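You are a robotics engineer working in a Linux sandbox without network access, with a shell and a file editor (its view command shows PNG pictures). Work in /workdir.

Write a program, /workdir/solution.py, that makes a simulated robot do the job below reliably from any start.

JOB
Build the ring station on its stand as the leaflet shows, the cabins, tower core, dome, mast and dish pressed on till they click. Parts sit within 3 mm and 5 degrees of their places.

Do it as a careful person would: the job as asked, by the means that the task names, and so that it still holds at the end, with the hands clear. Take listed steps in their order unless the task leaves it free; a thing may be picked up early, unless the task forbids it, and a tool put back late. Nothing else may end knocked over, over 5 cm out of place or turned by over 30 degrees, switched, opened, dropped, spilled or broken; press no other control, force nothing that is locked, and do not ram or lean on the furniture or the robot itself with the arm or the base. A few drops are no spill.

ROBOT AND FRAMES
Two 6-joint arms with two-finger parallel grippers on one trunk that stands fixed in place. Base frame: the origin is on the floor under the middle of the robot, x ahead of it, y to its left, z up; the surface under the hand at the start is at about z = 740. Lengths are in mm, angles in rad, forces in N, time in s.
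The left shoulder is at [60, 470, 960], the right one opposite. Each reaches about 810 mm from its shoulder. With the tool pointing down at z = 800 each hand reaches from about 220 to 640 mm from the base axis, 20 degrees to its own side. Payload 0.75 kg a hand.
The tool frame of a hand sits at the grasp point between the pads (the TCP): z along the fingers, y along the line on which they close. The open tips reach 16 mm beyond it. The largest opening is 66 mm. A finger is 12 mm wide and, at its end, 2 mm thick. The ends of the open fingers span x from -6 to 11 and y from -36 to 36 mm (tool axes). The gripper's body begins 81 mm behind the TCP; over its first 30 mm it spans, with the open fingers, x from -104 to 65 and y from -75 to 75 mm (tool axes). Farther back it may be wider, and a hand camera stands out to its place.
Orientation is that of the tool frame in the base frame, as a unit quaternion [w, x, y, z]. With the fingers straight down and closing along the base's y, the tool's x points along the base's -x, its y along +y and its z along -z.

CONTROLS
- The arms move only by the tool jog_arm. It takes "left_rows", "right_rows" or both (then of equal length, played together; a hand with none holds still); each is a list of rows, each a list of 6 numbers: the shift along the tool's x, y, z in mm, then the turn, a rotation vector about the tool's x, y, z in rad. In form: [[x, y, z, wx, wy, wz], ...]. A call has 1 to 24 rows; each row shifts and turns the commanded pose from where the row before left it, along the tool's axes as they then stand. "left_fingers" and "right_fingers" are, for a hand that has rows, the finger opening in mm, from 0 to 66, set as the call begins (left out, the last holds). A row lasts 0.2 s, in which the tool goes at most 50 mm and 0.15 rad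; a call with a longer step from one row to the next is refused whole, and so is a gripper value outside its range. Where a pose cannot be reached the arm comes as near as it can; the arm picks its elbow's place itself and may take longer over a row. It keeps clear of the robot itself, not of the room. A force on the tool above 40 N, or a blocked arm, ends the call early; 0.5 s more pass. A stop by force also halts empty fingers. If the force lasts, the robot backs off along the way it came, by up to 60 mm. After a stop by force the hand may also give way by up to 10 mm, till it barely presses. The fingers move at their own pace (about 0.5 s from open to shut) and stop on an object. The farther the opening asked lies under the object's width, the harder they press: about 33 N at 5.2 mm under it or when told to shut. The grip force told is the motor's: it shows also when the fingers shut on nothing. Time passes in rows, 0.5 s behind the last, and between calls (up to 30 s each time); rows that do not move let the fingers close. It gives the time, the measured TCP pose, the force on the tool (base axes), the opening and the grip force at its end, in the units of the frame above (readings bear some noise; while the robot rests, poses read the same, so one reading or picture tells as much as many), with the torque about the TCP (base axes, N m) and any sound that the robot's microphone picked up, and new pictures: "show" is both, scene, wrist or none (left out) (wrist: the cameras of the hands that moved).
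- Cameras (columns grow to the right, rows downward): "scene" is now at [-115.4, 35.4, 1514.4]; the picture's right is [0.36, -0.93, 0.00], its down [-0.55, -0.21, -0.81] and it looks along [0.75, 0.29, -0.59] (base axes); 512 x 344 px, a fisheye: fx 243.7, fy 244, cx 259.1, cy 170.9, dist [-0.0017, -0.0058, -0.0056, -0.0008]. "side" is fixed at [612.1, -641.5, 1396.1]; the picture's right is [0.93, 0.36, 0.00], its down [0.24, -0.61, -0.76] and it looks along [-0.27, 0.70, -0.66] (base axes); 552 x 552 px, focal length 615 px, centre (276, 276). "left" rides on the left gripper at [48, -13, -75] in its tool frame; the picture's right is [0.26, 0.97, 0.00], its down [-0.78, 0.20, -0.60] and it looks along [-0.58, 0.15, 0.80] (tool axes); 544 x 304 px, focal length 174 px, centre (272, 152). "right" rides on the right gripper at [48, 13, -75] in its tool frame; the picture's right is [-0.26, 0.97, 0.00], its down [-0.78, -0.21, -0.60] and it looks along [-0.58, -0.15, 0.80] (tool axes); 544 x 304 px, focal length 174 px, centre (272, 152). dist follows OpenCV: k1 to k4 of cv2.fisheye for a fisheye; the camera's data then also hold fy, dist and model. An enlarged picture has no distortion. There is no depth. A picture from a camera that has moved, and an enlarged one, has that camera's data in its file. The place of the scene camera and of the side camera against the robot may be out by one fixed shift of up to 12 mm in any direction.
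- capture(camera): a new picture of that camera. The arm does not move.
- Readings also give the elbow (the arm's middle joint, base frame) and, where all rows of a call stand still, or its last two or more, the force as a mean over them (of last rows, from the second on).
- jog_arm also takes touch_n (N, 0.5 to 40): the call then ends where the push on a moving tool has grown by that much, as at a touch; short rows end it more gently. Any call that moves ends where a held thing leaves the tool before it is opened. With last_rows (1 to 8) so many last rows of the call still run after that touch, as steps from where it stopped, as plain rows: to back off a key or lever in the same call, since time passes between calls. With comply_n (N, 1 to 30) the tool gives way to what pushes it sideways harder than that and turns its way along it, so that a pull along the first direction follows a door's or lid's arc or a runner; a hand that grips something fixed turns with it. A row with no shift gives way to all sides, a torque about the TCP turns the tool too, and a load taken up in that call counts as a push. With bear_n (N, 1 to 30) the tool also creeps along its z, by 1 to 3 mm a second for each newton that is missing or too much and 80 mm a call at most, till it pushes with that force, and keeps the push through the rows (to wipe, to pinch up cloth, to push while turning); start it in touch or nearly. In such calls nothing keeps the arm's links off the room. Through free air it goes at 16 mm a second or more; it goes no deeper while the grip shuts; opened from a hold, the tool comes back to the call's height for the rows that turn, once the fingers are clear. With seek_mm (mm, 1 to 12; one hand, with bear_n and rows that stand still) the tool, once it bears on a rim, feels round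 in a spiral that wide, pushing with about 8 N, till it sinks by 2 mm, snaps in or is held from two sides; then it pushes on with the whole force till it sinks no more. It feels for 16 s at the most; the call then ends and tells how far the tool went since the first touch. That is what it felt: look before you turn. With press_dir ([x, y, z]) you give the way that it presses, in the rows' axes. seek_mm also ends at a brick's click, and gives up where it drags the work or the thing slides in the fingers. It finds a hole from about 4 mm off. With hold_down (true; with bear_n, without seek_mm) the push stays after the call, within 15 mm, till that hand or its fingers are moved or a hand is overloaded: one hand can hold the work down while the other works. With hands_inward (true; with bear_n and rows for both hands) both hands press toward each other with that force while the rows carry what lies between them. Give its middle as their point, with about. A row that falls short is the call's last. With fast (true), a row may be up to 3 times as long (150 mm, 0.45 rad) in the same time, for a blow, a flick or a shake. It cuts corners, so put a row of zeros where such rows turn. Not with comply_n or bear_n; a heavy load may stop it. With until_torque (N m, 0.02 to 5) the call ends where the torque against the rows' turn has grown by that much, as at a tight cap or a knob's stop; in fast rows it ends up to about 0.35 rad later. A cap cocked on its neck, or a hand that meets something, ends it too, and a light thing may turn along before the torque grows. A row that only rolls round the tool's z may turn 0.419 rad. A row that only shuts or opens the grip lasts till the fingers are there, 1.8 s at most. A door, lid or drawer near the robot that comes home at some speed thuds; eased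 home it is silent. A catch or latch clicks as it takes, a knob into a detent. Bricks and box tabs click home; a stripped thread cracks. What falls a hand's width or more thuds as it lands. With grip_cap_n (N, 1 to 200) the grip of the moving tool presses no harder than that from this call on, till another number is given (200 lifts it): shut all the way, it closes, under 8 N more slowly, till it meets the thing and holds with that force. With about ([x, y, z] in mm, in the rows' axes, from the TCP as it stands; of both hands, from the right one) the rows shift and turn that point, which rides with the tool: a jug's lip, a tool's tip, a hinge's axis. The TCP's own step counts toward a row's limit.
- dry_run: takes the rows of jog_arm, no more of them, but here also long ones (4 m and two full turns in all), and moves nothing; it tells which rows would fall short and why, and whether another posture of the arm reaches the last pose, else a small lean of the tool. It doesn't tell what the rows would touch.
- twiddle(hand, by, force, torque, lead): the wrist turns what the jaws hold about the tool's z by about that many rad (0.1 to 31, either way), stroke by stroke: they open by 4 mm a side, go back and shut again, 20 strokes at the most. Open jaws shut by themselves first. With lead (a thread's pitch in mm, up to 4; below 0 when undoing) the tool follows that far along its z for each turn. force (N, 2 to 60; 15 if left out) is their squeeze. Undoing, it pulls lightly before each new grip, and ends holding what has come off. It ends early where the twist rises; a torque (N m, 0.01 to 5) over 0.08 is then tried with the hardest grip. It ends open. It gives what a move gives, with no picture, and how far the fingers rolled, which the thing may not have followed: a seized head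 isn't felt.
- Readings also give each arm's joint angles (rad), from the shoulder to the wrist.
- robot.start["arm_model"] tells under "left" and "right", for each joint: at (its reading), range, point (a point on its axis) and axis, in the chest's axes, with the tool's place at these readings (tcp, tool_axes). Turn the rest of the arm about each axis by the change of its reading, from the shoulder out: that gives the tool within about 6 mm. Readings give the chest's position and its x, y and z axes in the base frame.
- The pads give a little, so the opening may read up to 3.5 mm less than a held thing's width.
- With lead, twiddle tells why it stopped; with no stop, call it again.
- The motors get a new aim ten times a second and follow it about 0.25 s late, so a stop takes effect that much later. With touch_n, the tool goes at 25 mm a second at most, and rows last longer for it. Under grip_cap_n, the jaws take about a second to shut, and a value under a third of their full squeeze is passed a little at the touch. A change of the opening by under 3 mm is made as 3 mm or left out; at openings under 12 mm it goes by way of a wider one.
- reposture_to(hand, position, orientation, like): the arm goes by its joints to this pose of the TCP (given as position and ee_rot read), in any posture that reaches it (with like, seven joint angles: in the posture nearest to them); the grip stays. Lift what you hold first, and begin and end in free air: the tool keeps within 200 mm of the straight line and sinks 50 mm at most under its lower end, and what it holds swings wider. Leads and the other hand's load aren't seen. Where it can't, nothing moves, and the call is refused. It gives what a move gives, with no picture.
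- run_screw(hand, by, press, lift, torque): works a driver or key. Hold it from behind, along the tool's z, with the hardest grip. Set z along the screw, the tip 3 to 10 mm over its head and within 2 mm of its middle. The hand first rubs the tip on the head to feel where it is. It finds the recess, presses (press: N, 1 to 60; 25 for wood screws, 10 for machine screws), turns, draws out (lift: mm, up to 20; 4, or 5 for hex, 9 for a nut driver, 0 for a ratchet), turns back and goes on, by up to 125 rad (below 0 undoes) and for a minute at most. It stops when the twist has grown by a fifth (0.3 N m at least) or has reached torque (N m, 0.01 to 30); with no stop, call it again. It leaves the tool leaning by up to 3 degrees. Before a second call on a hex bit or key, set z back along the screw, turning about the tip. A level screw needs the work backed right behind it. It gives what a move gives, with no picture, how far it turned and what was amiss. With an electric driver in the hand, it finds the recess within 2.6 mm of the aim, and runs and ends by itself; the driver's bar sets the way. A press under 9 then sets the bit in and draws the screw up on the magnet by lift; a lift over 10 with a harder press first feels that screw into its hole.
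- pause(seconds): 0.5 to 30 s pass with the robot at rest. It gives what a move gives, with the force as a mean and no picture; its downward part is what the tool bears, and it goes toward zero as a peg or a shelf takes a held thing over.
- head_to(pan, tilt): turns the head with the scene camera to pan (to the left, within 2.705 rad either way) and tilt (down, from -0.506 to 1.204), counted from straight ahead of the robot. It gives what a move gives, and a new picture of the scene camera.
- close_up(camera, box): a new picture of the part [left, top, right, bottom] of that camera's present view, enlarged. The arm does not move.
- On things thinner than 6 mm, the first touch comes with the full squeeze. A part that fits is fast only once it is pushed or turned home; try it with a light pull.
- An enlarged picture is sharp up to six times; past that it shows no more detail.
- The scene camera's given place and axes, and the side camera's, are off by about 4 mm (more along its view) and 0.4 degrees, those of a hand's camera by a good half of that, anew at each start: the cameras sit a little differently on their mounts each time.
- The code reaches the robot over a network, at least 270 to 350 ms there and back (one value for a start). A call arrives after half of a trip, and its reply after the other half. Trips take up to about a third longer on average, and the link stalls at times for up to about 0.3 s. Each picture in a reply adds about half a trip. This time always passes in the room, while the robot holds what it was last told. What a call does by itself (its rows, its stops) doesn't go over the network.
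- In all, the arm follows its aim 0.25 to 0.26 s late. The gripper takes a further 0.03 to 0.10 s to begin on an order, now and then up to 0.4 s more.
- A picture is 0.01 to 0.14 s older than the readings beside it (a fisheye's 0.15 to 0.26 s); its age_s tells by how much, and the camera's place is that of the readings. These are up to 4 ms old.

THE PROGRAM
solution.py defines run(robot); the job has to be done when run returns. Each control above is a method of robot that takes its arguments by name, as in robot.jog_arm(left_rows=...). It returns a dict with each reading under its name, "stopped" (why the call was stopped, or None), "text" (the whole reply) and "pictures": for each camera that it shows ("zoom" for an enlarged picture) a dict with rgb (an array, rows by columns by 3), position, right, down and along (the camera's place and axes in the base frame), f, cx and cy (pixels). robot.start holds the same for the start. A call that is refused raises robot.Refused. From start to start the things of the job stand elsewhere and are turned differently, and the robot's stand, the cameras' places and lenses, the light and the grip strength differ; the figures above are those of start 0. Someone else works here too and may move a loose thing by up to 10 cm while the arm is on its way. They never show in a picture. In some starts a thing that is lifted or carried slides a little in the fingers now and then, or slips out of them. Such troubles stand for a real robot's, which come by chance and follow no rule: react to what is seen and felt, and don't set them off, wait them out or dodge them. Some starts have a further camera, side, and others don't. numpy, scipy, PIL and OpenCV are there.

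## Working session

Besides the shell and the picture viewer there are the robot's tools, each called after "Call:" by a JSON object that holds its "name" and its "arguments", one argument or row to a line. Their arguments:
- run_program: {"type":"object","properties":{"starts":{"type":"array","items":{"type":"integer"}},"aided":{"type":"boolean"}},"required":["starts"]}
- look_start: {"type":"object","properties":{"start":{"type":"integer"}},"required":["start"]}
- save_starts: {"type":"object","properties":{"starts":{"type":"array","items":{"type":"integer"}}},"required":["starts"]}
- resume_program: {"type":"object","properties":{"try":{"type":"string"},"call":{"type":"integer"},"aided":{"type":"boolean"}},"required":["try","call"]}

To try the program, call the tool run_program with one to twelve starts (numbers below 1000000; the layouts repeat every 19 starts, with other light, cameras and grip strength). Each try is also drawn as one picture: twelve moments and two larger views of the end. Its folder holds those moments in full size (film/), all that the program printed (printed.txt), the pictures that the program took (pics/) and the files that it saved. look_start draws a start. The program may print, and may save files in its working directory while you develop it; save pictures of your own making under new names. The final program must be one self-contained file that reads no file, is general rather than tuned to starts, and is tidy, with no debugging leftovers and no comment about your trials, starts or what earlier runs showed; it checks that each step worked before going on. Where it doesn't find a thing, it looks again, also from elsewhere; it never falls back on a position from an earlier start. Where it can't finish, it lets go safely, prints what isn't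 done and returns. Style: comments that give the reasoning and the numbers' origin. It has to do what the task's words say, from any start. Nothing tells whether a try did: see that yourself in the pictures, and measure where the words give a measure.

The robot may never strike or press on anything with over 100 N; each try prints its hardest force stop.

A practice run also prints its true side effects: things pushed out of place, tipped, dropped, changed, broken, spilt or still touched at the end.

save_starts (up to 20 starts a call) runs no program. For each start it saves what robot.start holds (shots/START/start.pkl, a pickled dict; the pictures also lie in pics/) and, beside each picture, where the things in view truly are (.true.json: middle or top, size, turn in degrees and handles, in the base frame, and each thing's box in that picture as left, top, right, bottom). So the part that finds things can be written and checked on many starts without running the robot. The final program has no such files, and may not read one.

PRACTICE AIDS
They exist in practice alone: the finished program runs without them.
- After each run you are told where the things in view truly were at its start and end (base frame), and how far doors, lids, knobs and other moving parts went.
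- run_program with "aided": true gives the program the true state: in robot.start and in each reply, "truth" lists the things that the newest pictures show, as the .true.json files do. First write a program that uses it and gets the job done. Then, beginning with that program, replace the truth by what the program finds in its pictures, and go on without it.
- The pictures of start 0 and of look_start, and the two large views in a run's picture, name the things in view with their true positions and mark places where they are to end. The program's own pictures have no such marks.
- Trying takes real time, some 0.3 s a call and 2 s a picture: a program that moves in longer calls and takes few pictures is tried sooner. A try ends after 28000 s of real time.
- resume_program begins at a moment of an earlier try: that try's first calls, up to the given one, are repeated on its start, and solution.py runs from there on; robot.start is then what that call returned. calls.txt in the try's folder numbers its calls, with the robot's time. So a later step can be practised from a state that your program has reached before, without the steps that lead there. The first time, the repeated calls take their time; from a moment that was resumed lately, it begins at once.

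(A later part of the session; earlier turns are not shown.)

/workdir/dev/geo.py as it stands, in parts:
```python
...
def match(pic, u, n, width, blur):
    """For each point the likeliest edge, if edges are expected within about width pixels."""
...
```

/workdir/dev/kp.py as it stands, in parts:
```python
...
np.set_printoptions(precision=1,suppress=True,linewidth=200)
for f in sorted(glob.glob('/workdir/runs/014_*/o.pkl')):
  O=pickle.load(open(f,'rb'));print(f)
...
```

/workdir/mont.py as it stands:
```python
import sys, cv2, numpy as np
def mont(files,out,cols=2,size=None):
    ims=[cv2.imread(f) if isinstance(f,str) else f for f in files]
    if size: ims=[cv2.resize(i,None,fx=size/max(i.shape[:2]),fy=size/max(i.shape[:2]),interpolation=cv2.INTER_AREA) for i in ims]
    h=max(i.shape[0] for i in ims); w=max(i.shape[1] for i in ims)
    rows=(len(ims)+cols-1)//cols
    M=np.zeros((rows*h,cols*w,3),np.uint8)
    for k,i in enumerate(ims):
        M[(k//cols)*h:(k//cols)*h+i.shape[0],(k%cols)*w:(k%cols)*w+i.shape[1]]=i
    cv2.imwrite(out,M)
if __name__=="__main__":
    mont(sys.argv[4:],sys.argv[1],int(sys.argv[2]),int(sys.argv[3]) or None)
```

```bash
cd /workdir; for d in runs/017_*; do echo $d; grep -E "pick|placed|pressed|TROUBLE|   >|gripped|moved|end cpu|Error" $d/log.txt | cut -c1-170 | head -90; done | head -150
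```

```text
runs/017_start0
  67.7 #29 stand moved [-0.23  0.29  0.    0.    0.   -0.  ] misfit 0.38707510748646545 [-0.32 -0.17  0.24 -0.01 -0.53 -2.32] [ 0.04 -0.1   1.69] [ -5.21   1.08 -11.05] [
 120.5 #49 stand moved [ 0.19 -0.27  0.    0.    0.    0.  ] misfit 0.516111511145022 [ 1.68  0.61 -0.6  -4.35 -0.33  2.28] [-0.05  0.65  1.62] [ -7.28  -1.34 -11.05] [ 0
 130.1 #51 pick left segment cost 0.3 lean 1 width 17 [442.47 276.61 746.23]
 144.6 #60 gripped 15.7 33.0
 186.3 #92 placed segment match 0.94 [-0.4  -0.21  1.03  0.45 -1.5  -0.1 ]
 195.4 #94 pick left segment cost 1.0 lean 14 width 17 [384.41 275.44 746.67]
 208.2 #103 gripped 0.0 25.5
 211.9 #105 TROUBLE the segment was not caught
 228.2 #114 pick left segment cost 0.7 lean 14 width 17 [447.1  282.   747.22]
 243.7 #125 gripped 16.2 32.5
 286.2 #160 placed segment match 0.91 [-0.45 -0.58 -0.12  0.03 -0.43 -0.03]
 293.2 #162 pick left segment cost 0.8 lean 14 width 17 [500.05 263.49 747.72]
 305.1 #170 gripped 16.2 32.7
 340.1 #193 placed segment match 0.89 [-0.01 -0.1   1.17  0.35 -0.74 -0.04]
 345.9 #195 pick left segment cost 6.5 lean 14 width 17 [626.75 299.67 742.2 ]
 360.3 #205 gripped 16.5 32.5
 370.9 #209    > jog_arm {} left hand out of reach, approached as far as the arm can: row 6 (row 6: joint 2 at its end (1 is at the shoulder); short by 5.0 mm and 0.087 r
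 370.9 #209 TROUBLE a move was refused (it found no way there; nothing moved)
 370.9 #209 end cpu 45
runs/017_start3
  64.8 #27 stand moved [-0.27  0.31  0.    0.    0.    0.  ] misfit 0.4892489908094856 [-0.64  0.04  0.01  0.69  2.6   1.47] [ 0.45 -0.3   2.18] [-10.32   2.95   7.88] [ 
 116.3 #46 stand moved [ 0.31 -0.24  0.    0.    0.   -0.  ] misfit 0.5136612357965925 [ 0.07 -0.17  0.29  0.04  1.01  2.36] [ 0.24 -0.08  0.73] [-9.75  3.5   7.88] [-0.3
 127.0 #48 pick left segment cost 1.7 lean 9 width 17 [581.38 294.28 741.7 ]
 143.3 #59 gripped 16.4 33.2
 187.6 #94 placed segment match 0.94 [-0.06  0.05  1.05  0.16 -1.35 -0.2 ]
 196.2 #96 pick left segment cost 0.6 lean 7 width 17 [384.   263.92 746.51]
 209.6 #105 gripped 16.2 32.7
 244.4 #128 placed segment match 0.89 [-0.41 -0.07  1.07  0.01 -0.16  0.1 ]
 251.1 #130 pick left segment cost 0.6 lean 7 width 17 [464.   294.38 746.11]
 267.0 #141 gripped 15.7 32.8
 311.6 #176 placed segment match 0.94 [ 0.01  0.05  1.81  0.56 -2.03 -0.05]
 319.7 #178 pick left segment cost 8.2 lean 23 width 17 [312.36 337.64 747.75]
 333.6 #185 gripped 16.7 33.6
 347.8 #190    > jog_arm {} left hand out of reach, approached as far as the arm can: row 2 (row 2: the arm would meet the robot's body; short by 8.0 mm and 0.017 rad)
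 348.9 #191    > reposture_to {'hand': 'left', 'position': [272.52857811110164, -139.0007825668503, 789.988148366197], 'orientation': [np.float64(0.08217897883355521), np
 348.9 #191 TROUBLE stopped (left hand): the arm was blocked (hand on the robot's body); the commanded pose is now the measured one
 348.9 #191 end cpu 44
runs/017_start6
  60.5 #28 stand moved [0.01 0.03 0.   0.   0.   0.  ] misfit 0.6314252855458372 [-1.27 -0.15 -0.21  4.08 -2.5   1.7 ] [-0.65 -0.46  1.08] [ 5.06 -7.38 -7.14] [ 3.04 -0. 
 104.2 #47 stand moved [ 0.16 -0.06  0.    0.    0.    0.  ] misfit 0.6534698169083499 [-1.97 -0.48  0.28  3.74 -1.14 -0.96] [-0.44 -0.36  1.51] [ 5.27 -5.98 -7.14] [-0.6
 114.3 #49 pick left segment cost 1.0 lean 14 width 17 [510.26 237.33 749.94]
 130.2 #60 gripped 0.0 24.9
 133.9 #62 TROUBLE the segment was not caught
 153.2 #71 pick left segment cost 1.0 lean 14 width 17 [450.68 237.17 749.57]
 168.1 #82 gripped 16.5 32.3
 212.1 #117 placed segment match 0.95 [-0.46  0.3   1.62  0.04 -2.11  0.01]
 218.3 #119 pick left segment cost 1.4 lean 21 width 17 [529.48 196.21 749.4 ]
 229.7 #127 gripped 16.5 32.1
 267.9 #152 placed segment match 0.94 [-0.12 -0.35  1.12  0.22 -1.42 -0.24]
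 275.1 #154 pick left segment cost 2.2 lean 36 width 17 [393.89 223.63 750.53]
 290.2 #165 gripped 16.1 32.0
 341.0 #201 placed segment match 0.94 [-0.35  0.19  1.49 -0.68 -2.4  -0.19]
 348.8 #203 pick left segment cost 5.3 lean 7 width 17 [567.44 222.86 749.11]
 362.4 #212 gripped 15.6 31.8
 389.7 #224 pick right segment cost 0.4 lean 2 width 17 [319.43   8.46 741.58]
 404.7 #235 gripped 15.8 32.2
 436.2 #258 placed segment match 0.94 [-0.46 -0.    2.21 -1.03 -1.75  0.11]
 448.6 #261 pick left cabin cost 0.6 lean 22 width 19.7 [361.09 107.85 751.07]
 461.2 #270 gripped 19.4 32.3
 483.6 #281 pressed 10 [-1.83 -0.31 -8.93  0.02  0.65 -0.25] [-11.2  16.   11.8]
 486.0 #282 pressed 20 [-2.41  0.07 -8.74  0.13  0.95 -0.33] [-9.9 10.7 21.9]
 488.5 #283 pressed 30 [-6.11  0.46 -3.57  0.65  1.57 -0.23] [-10.   11.9  27.3]
 491.9 #285 TROUBLE the arm fell short
 511.1 #295 pick left cabin cost 1.1 lean 15 width 19.7 [426.76 109.74 749.92]
 525.6 #305 gripped 19.6 32.2
 540.9 #314    > reposture_to {'hand': 'left', 'position': [418.7367256528589, 15.043115364057979, 828.1388304351631], 'orientation': [np.float64(-0.05784756982981628), n
 570.1 #338 pressed 10 [ -3.27   4.87 -20.15   1.27   1.17   0.15] [-4.3  5.9 12. ]
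 572.6 #339 pressed 20 [ -3.72   5.7  -20.03   1.52   1.3    0.11] [-2.5 -0.3 23.1]
 575.0 #340 pressed 30 [ -6.55   8.17 -19.72   2.49   2.22  -0.03] [-1.8 -1.5 31.9]
 578.5 #342 TROUBLE the arm fell short
 598.7 #352 pick left cabin cost 1.2 lean 14 width 41.5 [484.08  91.02 750.72]
 614.0 #363 gripped 41.1 31.8
 620.9 #368    > jog_arm {} heard: pop
 621.9 #369    > reposture_to {'hand': 'left', 'position': [420.5410429080273, 18.371007131855297, 829.0825708849922], 'orientation': [np.float64(-0.05387166343654073), n
 623.0 #370    > reposture_to {'hand': 'left', 'position': [416.3028059970999, 24.61149603776309, 810.04651238222], 'orientation': [np.float64(-0.05249492566634972), np.f
 624.0 #371    > reposture_to {'hand': 'left', 'position': [413.6562533260315, 26.126839020436748, 820.3076175714789], 'orientation': [np.float64(-0.05478874259973412), n
 630.9 #378    > reposture_to {'hand': 'left', 'position': [425.8489767450363, 29.979915856874612, 840.5986448214437], 'orientation': [np.float64(-0.06331150901749513), n
 651.4 #395 pressed 10 [ -1.47   4.12 -12.91   1.29   0.72   0.12] [-0.2 -0.3 11.9]
 653.8 #396 pressed 20 [ -3.26   7.   -12.97   2.08   1.15  -0.06] [-2.4  2.2 22. ]
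 656.2 #397 pressed 30 [ -3.09  17.8  -14.13   4.17   2.14  -0.85] [-7.   3.1 31.7]
 659.9 #399 TROUBLE the arm fell short
 679.8 #408 pick right core cost 3.2 lean 21 width 28 [ 493.36 -215.11  755.4 ]
 694.0 #418 gripped 26.4 32.1
 728.0 #444 pressed 10 [ -1.28  -0.71 -11.73   0.59   0.52  -0.15] [ -5.4 -14.7  11.8]
 730.5 #445 pressed 20 [ -3.68  -1.19 -10.73   1.19   1.37  -0.22] [ -8.5 -17.2  21.5]
 732.6 #446    > jog_arm {'bear_n': 30, 'press_dir': [0.9446281286503528, 0.020640805771890532, 0.32749298572583097]} stops so far: 1, the hardest at 40 N / stopped in ro
 732.6 #446 pressed 30 [-9.88  0.96 -5.53  1.55  2.02  0.38] [-1.3  0.8  1.6]
 733.8 #447    > jog_arm {'right_fingers': 36.0} stops so far: 1, the hardest at 40 N
 736.0 #448    > jog_arm {} stops so far: 1, the hardest at 40 N
 736.0 #449 placed core match 0.33 [-0.07 -1.31 -2.7  -4.58  8.75 -0.36]
 742.0 #450    > jog_arm {'right_fingers': 66.0} stops so far: 1, the hardest at 40 N
 742.0 #451 pick right deck cost 0.6 lean 14 width 50 [ 476.68 -336.13  749.06]
 744.5 #452    > jog_arm {'right_fingers': 58.0} stops so far: 1, the hardest at 40 N
 745.5 #453    > reposture_to {'hand': 'right', 'position': [478.675802017958, -332.76915649267363, 789.2689232852272], 'orientation': [np.float64(0.08896332797655242), n
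 746.6 #454    > reposture_to {'hand': 'right', 'position': [481.71759384614285, -331.0399775936486, 788.4754156848985], 'orientation': [np.float64(0.08883428346440578), 
 747.6 #455    > reposture_to {'hand': 'right', 'position': [480.80882848182125, -332.3487632684447, 789.217200743675], 'orientation': [np.float64(0.08889478629367299), n
 748.6 #456    > reposture_to {'hand': 'right', 'position': [481.1768319648927, -332.6149316073428, 789.1558425248454], 'orientation': [np.float64(0.08883306101141827), n
 749.7 #457    > reposture_to {'hand': 'right', 'position': [481.45975914200835, -333.148372545211, 789.2681915939993], 'orientation': [np.float64(0.0905684534188134), np
 751.7 #458    > jog_arm {} stops so far: 1, the hardest at 40 N
 752.8 #459    > reposture_to {'hand': 'right', 'position': [477.11920111972546, -333.4702710814468, 769.4999513025962], 'orientation': [np.float64(0.08551565564936632), 
 753.8 #460    > reposture_to {'hand': 'right', 'position': [480.45370270827203, -332.74744959876375, 771.2457001096675], 'orientation': [np.float64(0.08757891783774478),
 754.9 #461    > reposture_to {'hand': 'right', 'position': [480.71005774485536, -331.3656482578634, 771.7912573534063], 'orientation': [np.float64(0.08491739583421071), 
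 756.3 #462    > jog_arm {'right_fingers': 0.0} stops so far: 1, the hardest at 40 N
 756.3 #462 gripped 48.6 31.9
 758.5 #463    > jog_arm {} stops so far: 1, the hardest at 40 N
 764.2 #464    > jog_arm {} stops so far: 1, the hardest at 40 N
 766.2 #465    > jog_arm {} stops so far: 1, the hardest at 40 N
 768.6 #468    > jog_arm {} stops so far: 1, the hardest at 40 N
 769.6 #469    > reposture_to {'hand': 'right', 'position': [409.04360314471137, -4.38163936512116, 878.349227082911], 'orientation': [np.float64(0.10910194250151324), np
 770.6 #470    > reposture_to {'hand': 'right', 'position': [410.0599218859495, -3.2642836913015287, 879.1055286462234], 'orientation': [np.float64(0.11109377313814699), 
 771.6 #471    > reposture_to {'hand': 'right', 'position': [410.3889908302694, -2.803180561925842, 878.7886340362506], 'orientation': [np.float64(0.11203233173541238), n
 772.7 #472    > reposture_to {'hand': 'right', 'position': [410.9123048313086, -4.015177048659446, 874.1138611278827], 'orientation': [np.float64(0.10957631487780067), n
 773.7 #473    > reposture_to {'hand': 'right', 'position': [408.91858581292234, -7.553746430578599, 867.5934288510858], 'orientation': [np.float64(0.10424865032959563), 
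 775.3 #475    > reposture_to {'hand': 'right', 'position': [408.23388758029466, -10.502029076023383, 869.3502291586194], 'orientation': [np.float64(0.09986674496305999),
 776.4 #476    > reposture_to {'hand': 'right', 'position': [408.8851205496719, -9.634045893960188, 872.9090883296689], 'orientation': [np.float64(0.10317511099184323), n
 777.5 #477    > reposture_to {'hand': 'right', 'position': [411.63102357780764, -10.201358412806982, 868.4152494936853], 'orientation': [np.float64(0.10174768746013828),
 778.6 #478    > reposture_to {'hand': 'right', 'position': [412.6796520302882, -10.034875939334771, 865.7687550798223], 'orientation': [np.float64(0.1053419065962956), n
 779.7 #479    > reposture_to {'hand': 'right', 'position': [411.6867737770302, -13.104062206214302, 869.3621126080013], 'orientation': [np.float64(0.10105391054418066), 
 781.3 #481    > reposture_to {'hand': 'right', 'position': [411.2240551378503, -13.719374975645536, 868.4312910635268], 'orientation': [np.float64(0.09984994839110407), 
 782.3 #482    > reposture_to {'hand': 'right', 'position': [411.92104779046144, -10.932181793634339, 868.9613239848695], 'orientation': [np.float64(0.10496036192717524),
 783.4 #483    > reposture_to {'hand': 'right', 'position': [411.7828818408624, -9.924029389601614, 869.1034605813833], 'orientation': [np.float64(0.10603930754490017), n
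 784.4 #484    > reposture_to {'hand': 'right', 'position': [411.63660965830746, -9.67372864441181, 869.122432918571], 'orientation': [np.float64(0.10605700375763379), np
 785.4 #485    > reposture_to {'hand': 'right', 'position': [411.5332735668586, -9.624631470897661, 869.1148150140364], 'orientation': [np.float64(0.10590001981095563), n
 787.1 #487    > reposture_to {'hand': 'right', 'position': [410.73495629660744, -8.68288701697628, 875.14174339382], 'orientation': [np.float64(0.09165297905954911), np.
 788.2 #488    > reposture_to {'hand': 'right', 'position': [411.83202861555003, -8.261342608634813, 877.2287176070354], 'orientation': [np.float64(0.08804971730277164), 
 789.2 #489    > reposture_to {'hand': 'right', 'position': [411.3047756426993, -7.194806366751582, 877.9106729651166], 'orientation': [np.float64(0.08899926980416382), n
 790.2 #490    > reposture_to {'hand': 'right', 'position': [409.55264944175883, -6.7656177939743145, 879.5396622725566], 'orientation': [np.float64(0.08491313561193002),
 791.2 #491    > reposture_to {'hand': 'right', 'position': [412.1994562041433, -7.238379657072812, 881.17537326112], 'orientation': [np.float64(0.08944233627612358), np.
runs/017_start8
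  69.1 #29 stand moved [ 0.22 -0.37  0.    0.    0.   -0.  ] misfit 0.692072971879001 [ 1.22  0.57 -0.62 -4.56 -2.92  1.2 ] [-0.5  -0.29  1.73] [ 9.5  -1.84 -5.15] [-1.61
 120.8 #49 stand moved [-0.32  0.44  0.    0.    0.   -0.  ] misfit 0.616461850995233 [-1.02  0.1  -0.17  0.29  2.28 -1.97] [-0.3  -0.45  1.55] [ -4.84 -10.63  -5.15] [0.
 130.4 #51 pick left segment cost 0.5 lean 7 width 17 [458.01 219.73 747.21]
 146.2 #62 gripped 16.0 33.3
 171.7 #79 placed segment match 0.95 [-0.91 -0.37  1.21  0.27 -0.51 -0.27]
 178.7 #81 pick left segment cost 1.2 lean 21 width 17 [398.94 208.41 747.98]
 191.0 #89 gripped 16.0 33.3
 233.1 #121 placed segment match 0.94 [-0.36  0.46  0.47 -0.17 -0.07  0.09]
 239.4 #123 pick left segment cost 2.5 lean 15 width 17 [628.36 274.63 741.44]
 250.8 #131 gripped 16.4 32.9
 277.2 #148 placed segment match 0.94 [-0.41 -0.06  0.24  0.69 -0.76 -0.28]
 283.4 #150 pick left segment cost 5.7 lean 5 width 17 [342.78 222.22 747.02]
 299.4 #161 gripped 16.0 32.8
 330.1 #173 pick right segment cost 0.2 lean 2 width 17 [303.26  39.44 742.75]
 343.6 #182 gripped 16.0 33.3
 371.5 #200 placed segment match 0.94 [-0.21 -0.59  2.47 -1.08 -1.86 -0.35]
 385.0 #203 pick left cabin cost 0.3 lean 7 width 19.7 [435.64 106.5  749.34]
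 395.0 #210 gripped 19.4 32.8
 434.7 #239 pressed 10 [ 1.14 -1.02 -0.26 -0.28 -0.15  0.25] [-0.9  1.4  8.4]
 437.1 #240    > jog_arm {'bear_n': 20, 'press_dir': [-0.1890418206666934, -0.04518457498162715, 0.9809289190470181]} heard: snap
```

```bash
cd /workdir; cat > lg.py <<'E'
import sys,re
"""lg.py run from to [regex]"""
d,a,b=sys.argv[1],int(sys.argv[2]),int(sys.argv[3]);pat=sys.argv[4] if len(sys.argv)>4 else '.'
import glob
for l in open(glob.glob('/workdir/runs/'+d+'*')[0]+'/log.txt'):
    m=re.match(r'\s*([\d.]+) #(\d+) (.*)',l)
    if not m:
        if re.search(pat,l): print(l.rstrip()[:200])
        continue
    n,t=int(m[2]),m[3]
    if not a<=n<=b: continue
    if t.startswith('   >'):
        t=re.sub(r"\{.*\}","",t);t=re.sub(r"stops so far: \d+, the hardest at \d+ N( / )?","",t)
        if len(t.split())<=2: continue
    t=re.sub(r' +',' ',t).replace('[ ','[').replace(' ]',']');t=re.sub(r' sd \[.*','',t)
    if re.search(pat,t): print(n,t[:230])
E
python3 lg.py 017_start6 259 290; echo; python3 lg.py 017_start8 200 330 'pick|miss|lower|press|placed|>|TROU'
```

```text
261 inspect cabin match 0.88 rim 0.91 [3.86 -0.52 -2.03] tilt 0.9
261 pick left cabin cost 0.6 lean 22 width 19.7 [361.09 107.85 751.07]
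269 at grasp [0.24 -0.13 0.7 -0.05 -0.27 0.1]
270 gripped 19.4 32.3
274 held match 0.80 [-0.66 0.16 -0.33 -0.69 1.14 -0.37]
275 station match 0.82 n 266 [-1.04 1.8 -0.48 -0.18 0. 1.03]
278 held match 0.81 [-0.07 -0.01 0.07 0.12 -0.09 0.07]
278 station match 0.77 n 151 [0.06 0.15 0.13 0.25 -0.05 -0.1]
278 miss [0.15 -0.05 0.83 -0.52 -0.48 -0.23]
279 lowered 6 [-0.87 -0.38 -3.4 0.22 0.35 -0.12] [8.4 -13.3 -0.8]
280 lowered 1.5 [-1.72 -0.06 -7.78 0.16 0.61 -0.21] [-9.8 16.3 10.2]
281 pressed 10 [-1.83 -0.31 -8.93 0.02 0.65 -0.25] [-11.2 16. 11.8]
282 pressed 20 [-2.41 0.07 -8.74 0.13 0.95 -0.33] [-9.9 10.7 21.9]
283 pressed 30 [-6.11 0.46 -3.57 0.65 1.57 -0.23] [-10. 11.9 27.3]
285 TROUBLE the arm fell short

200 placed segment match 0.94 [-0.21 -0.59 2.47 -1.08 -1.86 -0.35]
203 pick left cabin cost 0.3 lean 7 width 19.7 [435.64 106.5 749.34]
222 miss [-0.21 -0.41 -1.13 0.22 1.7 0.14]
228 miss [-0.48 0.84 -3.35 0.82 0.72 0.27]
232 miss [0.32 0.23 -1.22 0.97 0.93 -0.08]
236 miss [0.34 -0.53 -1.41 0.96 0.8 0.38]
237 lowered 6 [1.03 -0.47 -1.57 -0.07 -0.2 -0.16] [-11.5 14.3 6.1]
238 lowered 1.5 [1.08 -0.5 -4.73 -0.08 -0.26 0.18] [-1.5 2.6 14.1]
239 pressed 10 [1.14 -1.02 -0.26 -0.28 -0.15 0.25] [-0.9 1.4 8.4]
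240  > jog_arm heard: snap
240 pressed 20 [0.59 -0.89 1.29 -0.07 0.24 0.38] [-4.9 6.8 21.4]
241 pressed 30 [-5.05 0.01 13.03 0.69 1.08 0.53] [-6.2 8.3 23.4]
242  > jog_arm stopped in row 1 (left hand): the force on the tool passed its limit at 40 N (the readings are from after the stop); the commanded pose is now the measured one
244 placed cabin match 0.67 [0.21 -0.31 0.69 -0.65 -2.18 -1.46]
246 pick left cabin cost 0.6 lean 9 width 19.7 [502. 105.21 749.74]
257 TROUBLE the cabin was not caught
267 pick left cabin cost 0.5 lean 14 width 19.7 [472.8 164.67 749.65]
287 miss [0.47 -1.35 1.63 -0.94 -0.33 0.23]
293 miss [-0.2 -0.37 0.6 -1.03 -0.2 0.56]
294 lowered 6 [-0.7 0.43 -2.7 0.06 0.14 0.19] [9.4 -11.4 -1.]
295 lowered 1.5 [-0.43 -0.56 -6.26 0.15 0.04 0.34] [-1.8 7.2 11.8]
296 pressed 10 [-0.43 -0.24 -7.25 0.19 0.05 0.32] [-2.8 6.7 12.5]
297  > jog_arm heard: snap / 
297 pressed 20 [0.32 1.29 -0.12 0.66 -0.1 -0.24] [-6.1 12.7 19.9]
298 pressed 30 [1.68 7.01 7.06 1.82 0.32 -0.45] [-4.6 12.8 28.2]
300 TROUBLE the arm fell short
309 pick left cabin cost 0.5 lean 15 width 19.7 [371.27 108.87 749.26]
330 miss [-0.76 2.5 -5.45 -1.12 0.26 -0.95]
    plan = self.pick(plan, free)
  File "/workdir/src/h_build.py", line 51, in pick
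```

```bash
cd /workdir; python3 lg.py 017_start0 200 210 '>'; python3 lg.py 017_start3 186 192 '>'; ls runs/017_start6/dbg | grep jpg | sed -n '30,48p' | tr '\n' ' '; cd runs/017_start6/dbg; python3 ../../../mont.py /tmp/a.png 2 900 $(ls 02[6-9]*.jpg | head -6)
```

```text
209  > jog_arm left hand out of reach, approached as far as the arm can: row 6 (row 6: joint 2 at its end (1 is at the shoulder); short by 5.0 mm and 0.087 rad)
190  > jog_arm left hand out of reach, approached as far as the arm can: row 2 (row 2: the arm would meet the robot's body; short by 8.0 mm and 0.017 rad)
191  > reposture_to stops so far: 1 / stopped (left hand): the arm was blocked (hand on the robot's body); the commanded pose is now the measured one
0258_station.jpg 0261_inspect.jpg 0275_station.jpg 0278_station.jpg 0295_inspect.jpg 0310_station.jpg 0317_station.jpg 0323_station.jpg 0329_station.jpg 0335_station.jpg 0352_inspect.jpg 0367_station.jpg 0374_station.jpg 0380_station.jpg 0386_station.jpg 0392_station.jpg 0408_inspect.jpg 0422_station.jpg 0429_station.jpg 
```

View /tmp/a.png

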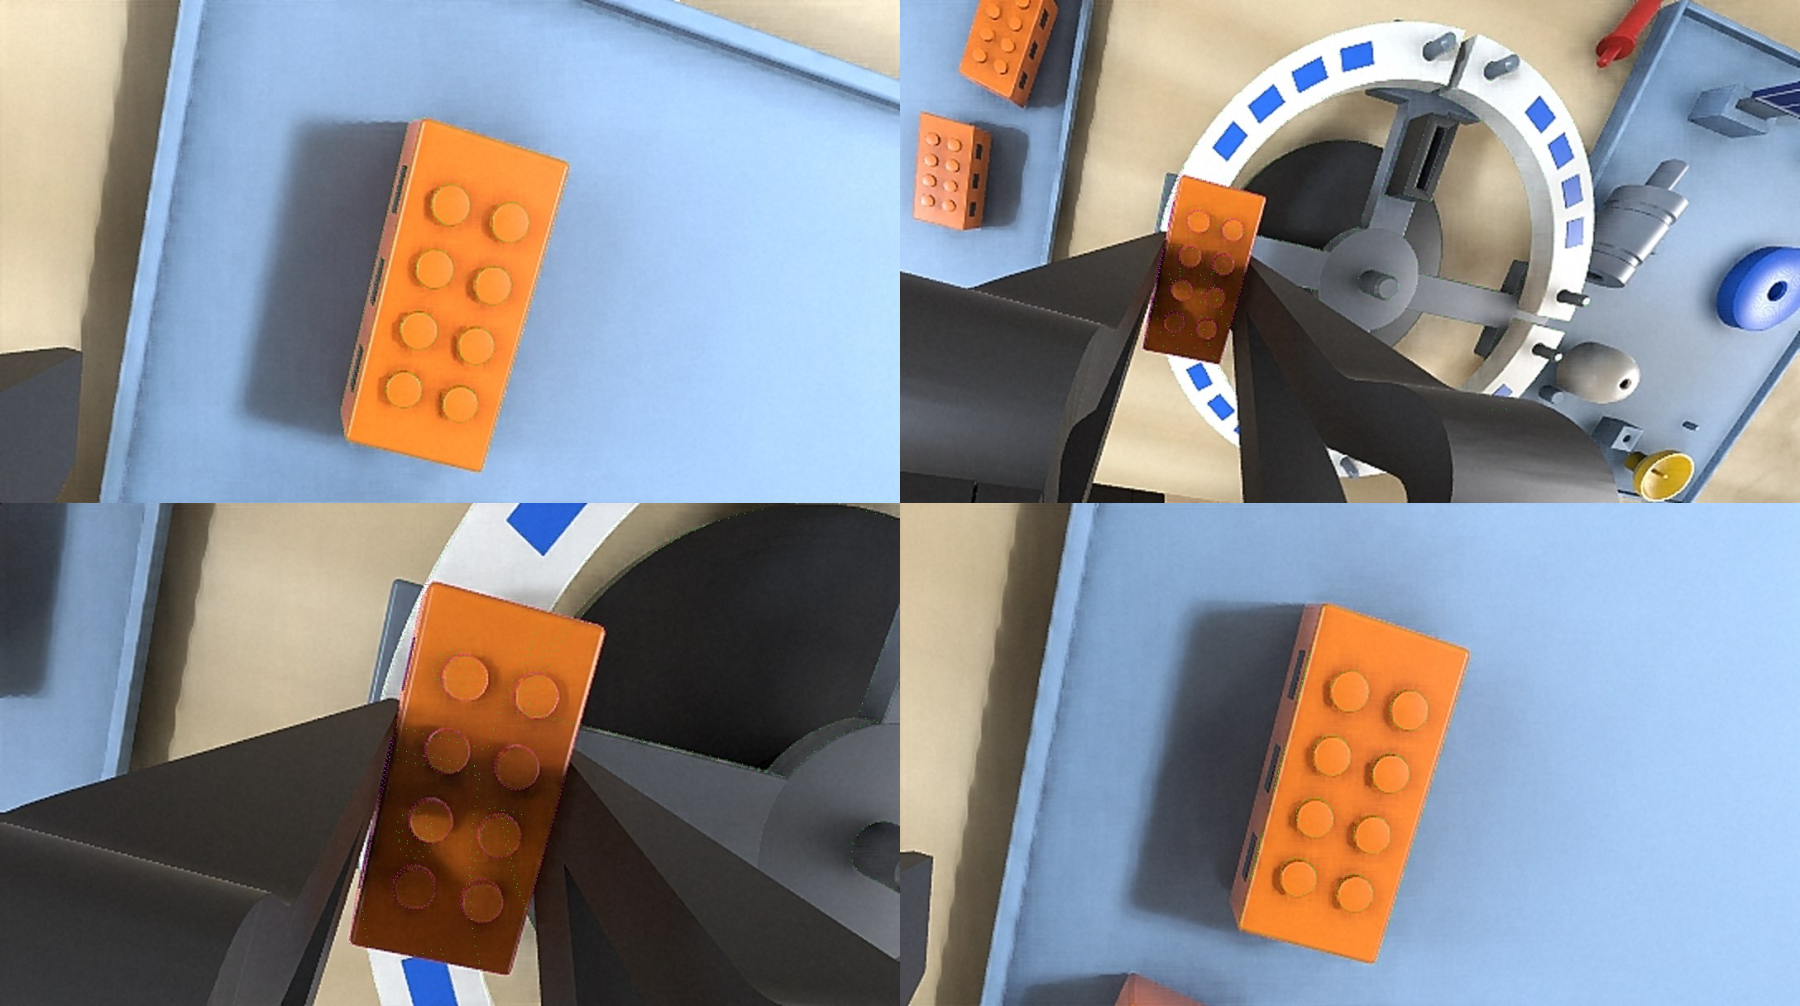

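```bash
cd /workdir; python3 lg.py 017_start8 330 700 'pick|miss|lower|press|placed|>|TROU|gripp' | cut -c1-150 | grep -v Trace | head -100
```

```text
330 miss [-0.76 2.5 -5.45 -1.12 0.26 -0.95]
336 miss [-0.9 3.11 -7.13 -1.69 -0.12 -0.3]
342 miss [-1.1 3.46 -7.12 -1.98 -0.31 -0.18]
348 miss [-1.74 4.8 -6.57 -2.23 -0.5 0.35]
349 lowered 6 [-4.06 4.82 -15.46 1.46 0.82 -0.08] [6.1 -9.6 4.4]
350 lowered 1.5 [-0.42 6.29 -16.04 1.51 0.43 -0.03] [-6.7 11.3 18.4]
351 pressed 10 [-0.43 6.32 -17.67 1.4 0.32 0.01] [-6. 7.1 12.3]
352 pressed 20 [-0.36 7.45 -17.12 1.74 0.42 0.04] [-3.7 7.1 21.9]
353 pressed 30 [6.96 17.13 -13.63 3.45 0.81 0.54] [-6.8 9.4 30.6]
356 placed cabin match 0.23 [-1.85 -2.69 6.86 0.93 -1.06 7.33]
360 pick right cabin cost 1.6 lean 23 width 19.7 [278.56 135.81 749.98]
369 gripped 19.2 32.8
380 miss [0.33 0.91 -0.7 -0.16 -0.51 0.66]
386 miss [-0.09 -0.02 -1.98 -0.71 0.18 0.12]
387 lowered 6 [0.31 0.05 -1.73 -0.21 -0.01 0.02] [-6.1 -5.4 3.4]
388 lowered 1.5 [-0.35 -0.11 -0.46 -0. 0.21 -0.42] [-8.7 -9.8 7.3]
389 pressed 10 [-4.32 -0.06 1.2 -0.26 0.44 -0.09] [-6.5 -7.1 11.]
390 pressed 20 [-9.74 -2.31 4.32 -1.23 1.35 -0.14] [-7.4 -9. 20.4]
391 pressed 30 [-21.82 -5. 11.46 -2.79 3.07 0.93] [-5.9 -8.2 27.5]
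392  > jog_arm right hand out of reach, approached as far as the arm can: row 1 (row 1: the arm can't take that pose from this posture; short by 0.0 m
393 TROUBLE the arm fell short
402 pick right core cost 1.9 lean 28 width 28 [364.86 -238.52 751.98]
411 gripped 26.4 32.8
423 miss [-0.2 -0.27 0.9 0.24 0.54 -0.45]
424 lowered 11 [0.19 0.28 0.61 0.31 0.35 -0.35] [-0.9 -1.8 2.6]
425 lowered 1.5 [-0.26 0.33 -1.02 0.22 0.51 -0.26] [-9.2 -6. 5.9]
426 pressed 10 [-1.59 0.14 -1.39 -0.54 0.36 -0.25] [-14.1 -11.2 12.3]
427 pressed 20 [-2.38 -0.32 -1.44 -1.27 0.1 -0.42] [-16.5 -15.4 21.3]
428  > jog_arm stopped in row 4 (right hand): the force on the tool passed its limit at 40 N (the readings are from after the stop); the commanded pos
428 pressed 30 [-2.81 -0.26 -2.06 -1.79 -0.08 -0.64] [-1.3 -3. 2.4]
431 placed core match 0.73 [-0.18 0.05 0.79 -0.27 -0.35 -1.06]
433 pick right deck cost 0.3 lean 6 width 50 [407.78 -342.72 746.33]
441 gripped 48.8 32.7
452 miss [0.02 0.31 0.16 0.65 -0.44 -0.08]
453 lowered 16 [-0.88 -0.83 -1.96 0.02 0.21 -0.25] [7. 10.2 -0.5]
454 lowered 1.5 [-0.2 -0.97 -0.46 -0.13 -0.03 -0.13] [3.9 2.4 5.]
455 lowered [-0.66 -1.19 -1.76 -0.23 0.01 0.15] [1.3 2. 9.1]
458 placed deck match 0.93 [-0.25 0.18 2.27 -0.63 -1.62 0.16]
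460 pick right dome cost 0.9 lean 0 width 34 [351.81 -307.71 746.49]
471 gripped 32.4 32.7
482 miss [-0.82 -1.15 0.39 1.05 -1.05 -0.09]
488 miss [1.35 2.44 -0.56 -0.83 0.65 0.08]
494 miss [-0.08 -0.17 -0.96 -0.06 -0.33 0.12]
495 lowered 6 [-0.6 -0.57 -2.84 -0.06 -0.2 0.24] [2.2 3.4 7.2]
496 lowered 1.5 [-0.31 0.17 -2.01 0.15 0.17 -0.17] [3.1 3.3 5.3]
497 pressed 10 [-1.94 -2.29 -2.59 -0.46 0.68 -0.18] [2. 1.2 11.9]
498  > jog_arm heard: snap / 
498 pressed 20 [-2.25 -3.39 -0.63 -0.83 0.99 0.06] [-3.2 -4.1 22.7]
499 pressed 30 [-2.48 -4.58 1.33 -1.16 1.25 0.02] [-4.4 -6.3 33.]
501  > jog_arm heard: snap / 
501 TROUBLE the arm fell short
508 TROUBLE no way to fit the dome
514 TROUBLE no way to fit the dome
523 pick right mast cost 2.3 lean 14 width 9.6 [301.52 -379.57 746.5]
531 gripped 8.4 33.0
542 miss [4.38 -0.9 3.77 -0.13 -0.96 0.21]
548 miss [2.71 -2.89 2.78 -0.07 -0.22 0.51]
554 miss [2.74 1.65 3.74 0.01 -0.07 0.79]
560 miss [0.42 0.16 -0.66 -0.19 0.36 1.15]
561 lowered 6 [0.1 -0.64 -1.12 -0.45 -0.02 0.37] [4. 9.4 -4.3]
562 lowered 1.5 [-3.41 1.42 -1.33 -0.05 0.39 0.2] [-0.9 -7.9 6.2]
563 pressed 10 [-6.73 4.46 4.71 0.44 0.58 0.64] [-2.6 -11. 12.3]
564 pressed 20 [-7.3 4.13 4.53 0.77 1.44 1.1] [-7.7 -16.3 21.5]
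565  > jog_arm stopped in row 7 (right hand): the force on the tool passed its limit at 40 N (the readings are from after the stop); the commanded pos
565 pressed 30 [-7.87 1.94 3.31 1.08 1.94 1.19] [-0.9 -3. 1.]
568 placed mast match 0.22 [1.41 -1.42 4.6 3.75 -1.24 0.59]
570 pick right dish cost 0.5 lean 0 width 36 [436.98 -263.48 755.4]
579 gripped 34.4 33.3
590 miss [-0.24 -0.48 0.5 0.11 -0.01 0.05]
594 miss [-0.24 0.42 -0.06 0.32 -0.32 -0.08]
600 miss [-0.66 0.32 -0.39 0.23 -0.44 -0.01]
606 miss [-0.55 0.33 -0.25 0.31 -0.34 -0.04]
607 lowered 4 [-0.63 0.09 -0.8 0.21 -0.01 0.03] [10.8 13.8 0.8]
608 lowered 1.5 [0.27 -0.4 -2.51 -0.01 0.15 -0.07] [11.5 13.5 -0.1]
609 pressed 10 [-1.43 -4.55 15.13 -1.45 1.16 -0.37] [2.9 3.6 2.6]
610 pressed 20 [-7.05 -8.71 26.82 -3. 2.49 -0.06] [2.1 1.4 21.1]
611 pressed 30 [-23.32 -15.7 40.97 -5.64 5.16 0.31] [12. 9.9 21.7]
612  > jog_arm heard: thud / stopped in row 1 (right hand): the force on the tool passed its limit at 40 N (the readings are from after the stop); the
614 placed dish match 0.19 [0.21 2.27 4.07 -3.23 -3.73 0.83]
616 pick right panel cost 0.5 lean 1 width 4 [484.41 -339.37 798.29]
624  > reposture_to stopped (right hand): the force on the tool passed its limit at 53 N (the readings are from after the stop); the commanded pose is
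624 TROUBLE stopped (right hand): the force on the tool passed its limit at 53 N (the readings are from after the stop); the commanded pose is now the
632  > jog_arm right hand out of reach, approached as far as the arm can: row 14 (row 14: the arm would meet the robot's body; short by 9.0 mm and 0.1
634 TROUBLE the arm fell short
635  > jog_arm right hand out of reach, approached as far as the arm can: row 3 (row 3: joint 6 at its end (1 is at the shoulder); short by 11.0 mm an
636  > jog_arm stopped in row 11 (right hand): the force on the tool passed its limit at 56 N (the readings are from after the stop); the commanded po
    plan = self.pick(plan, free)
  File "/workdir/src/h_build.py", line 51, in pick
```

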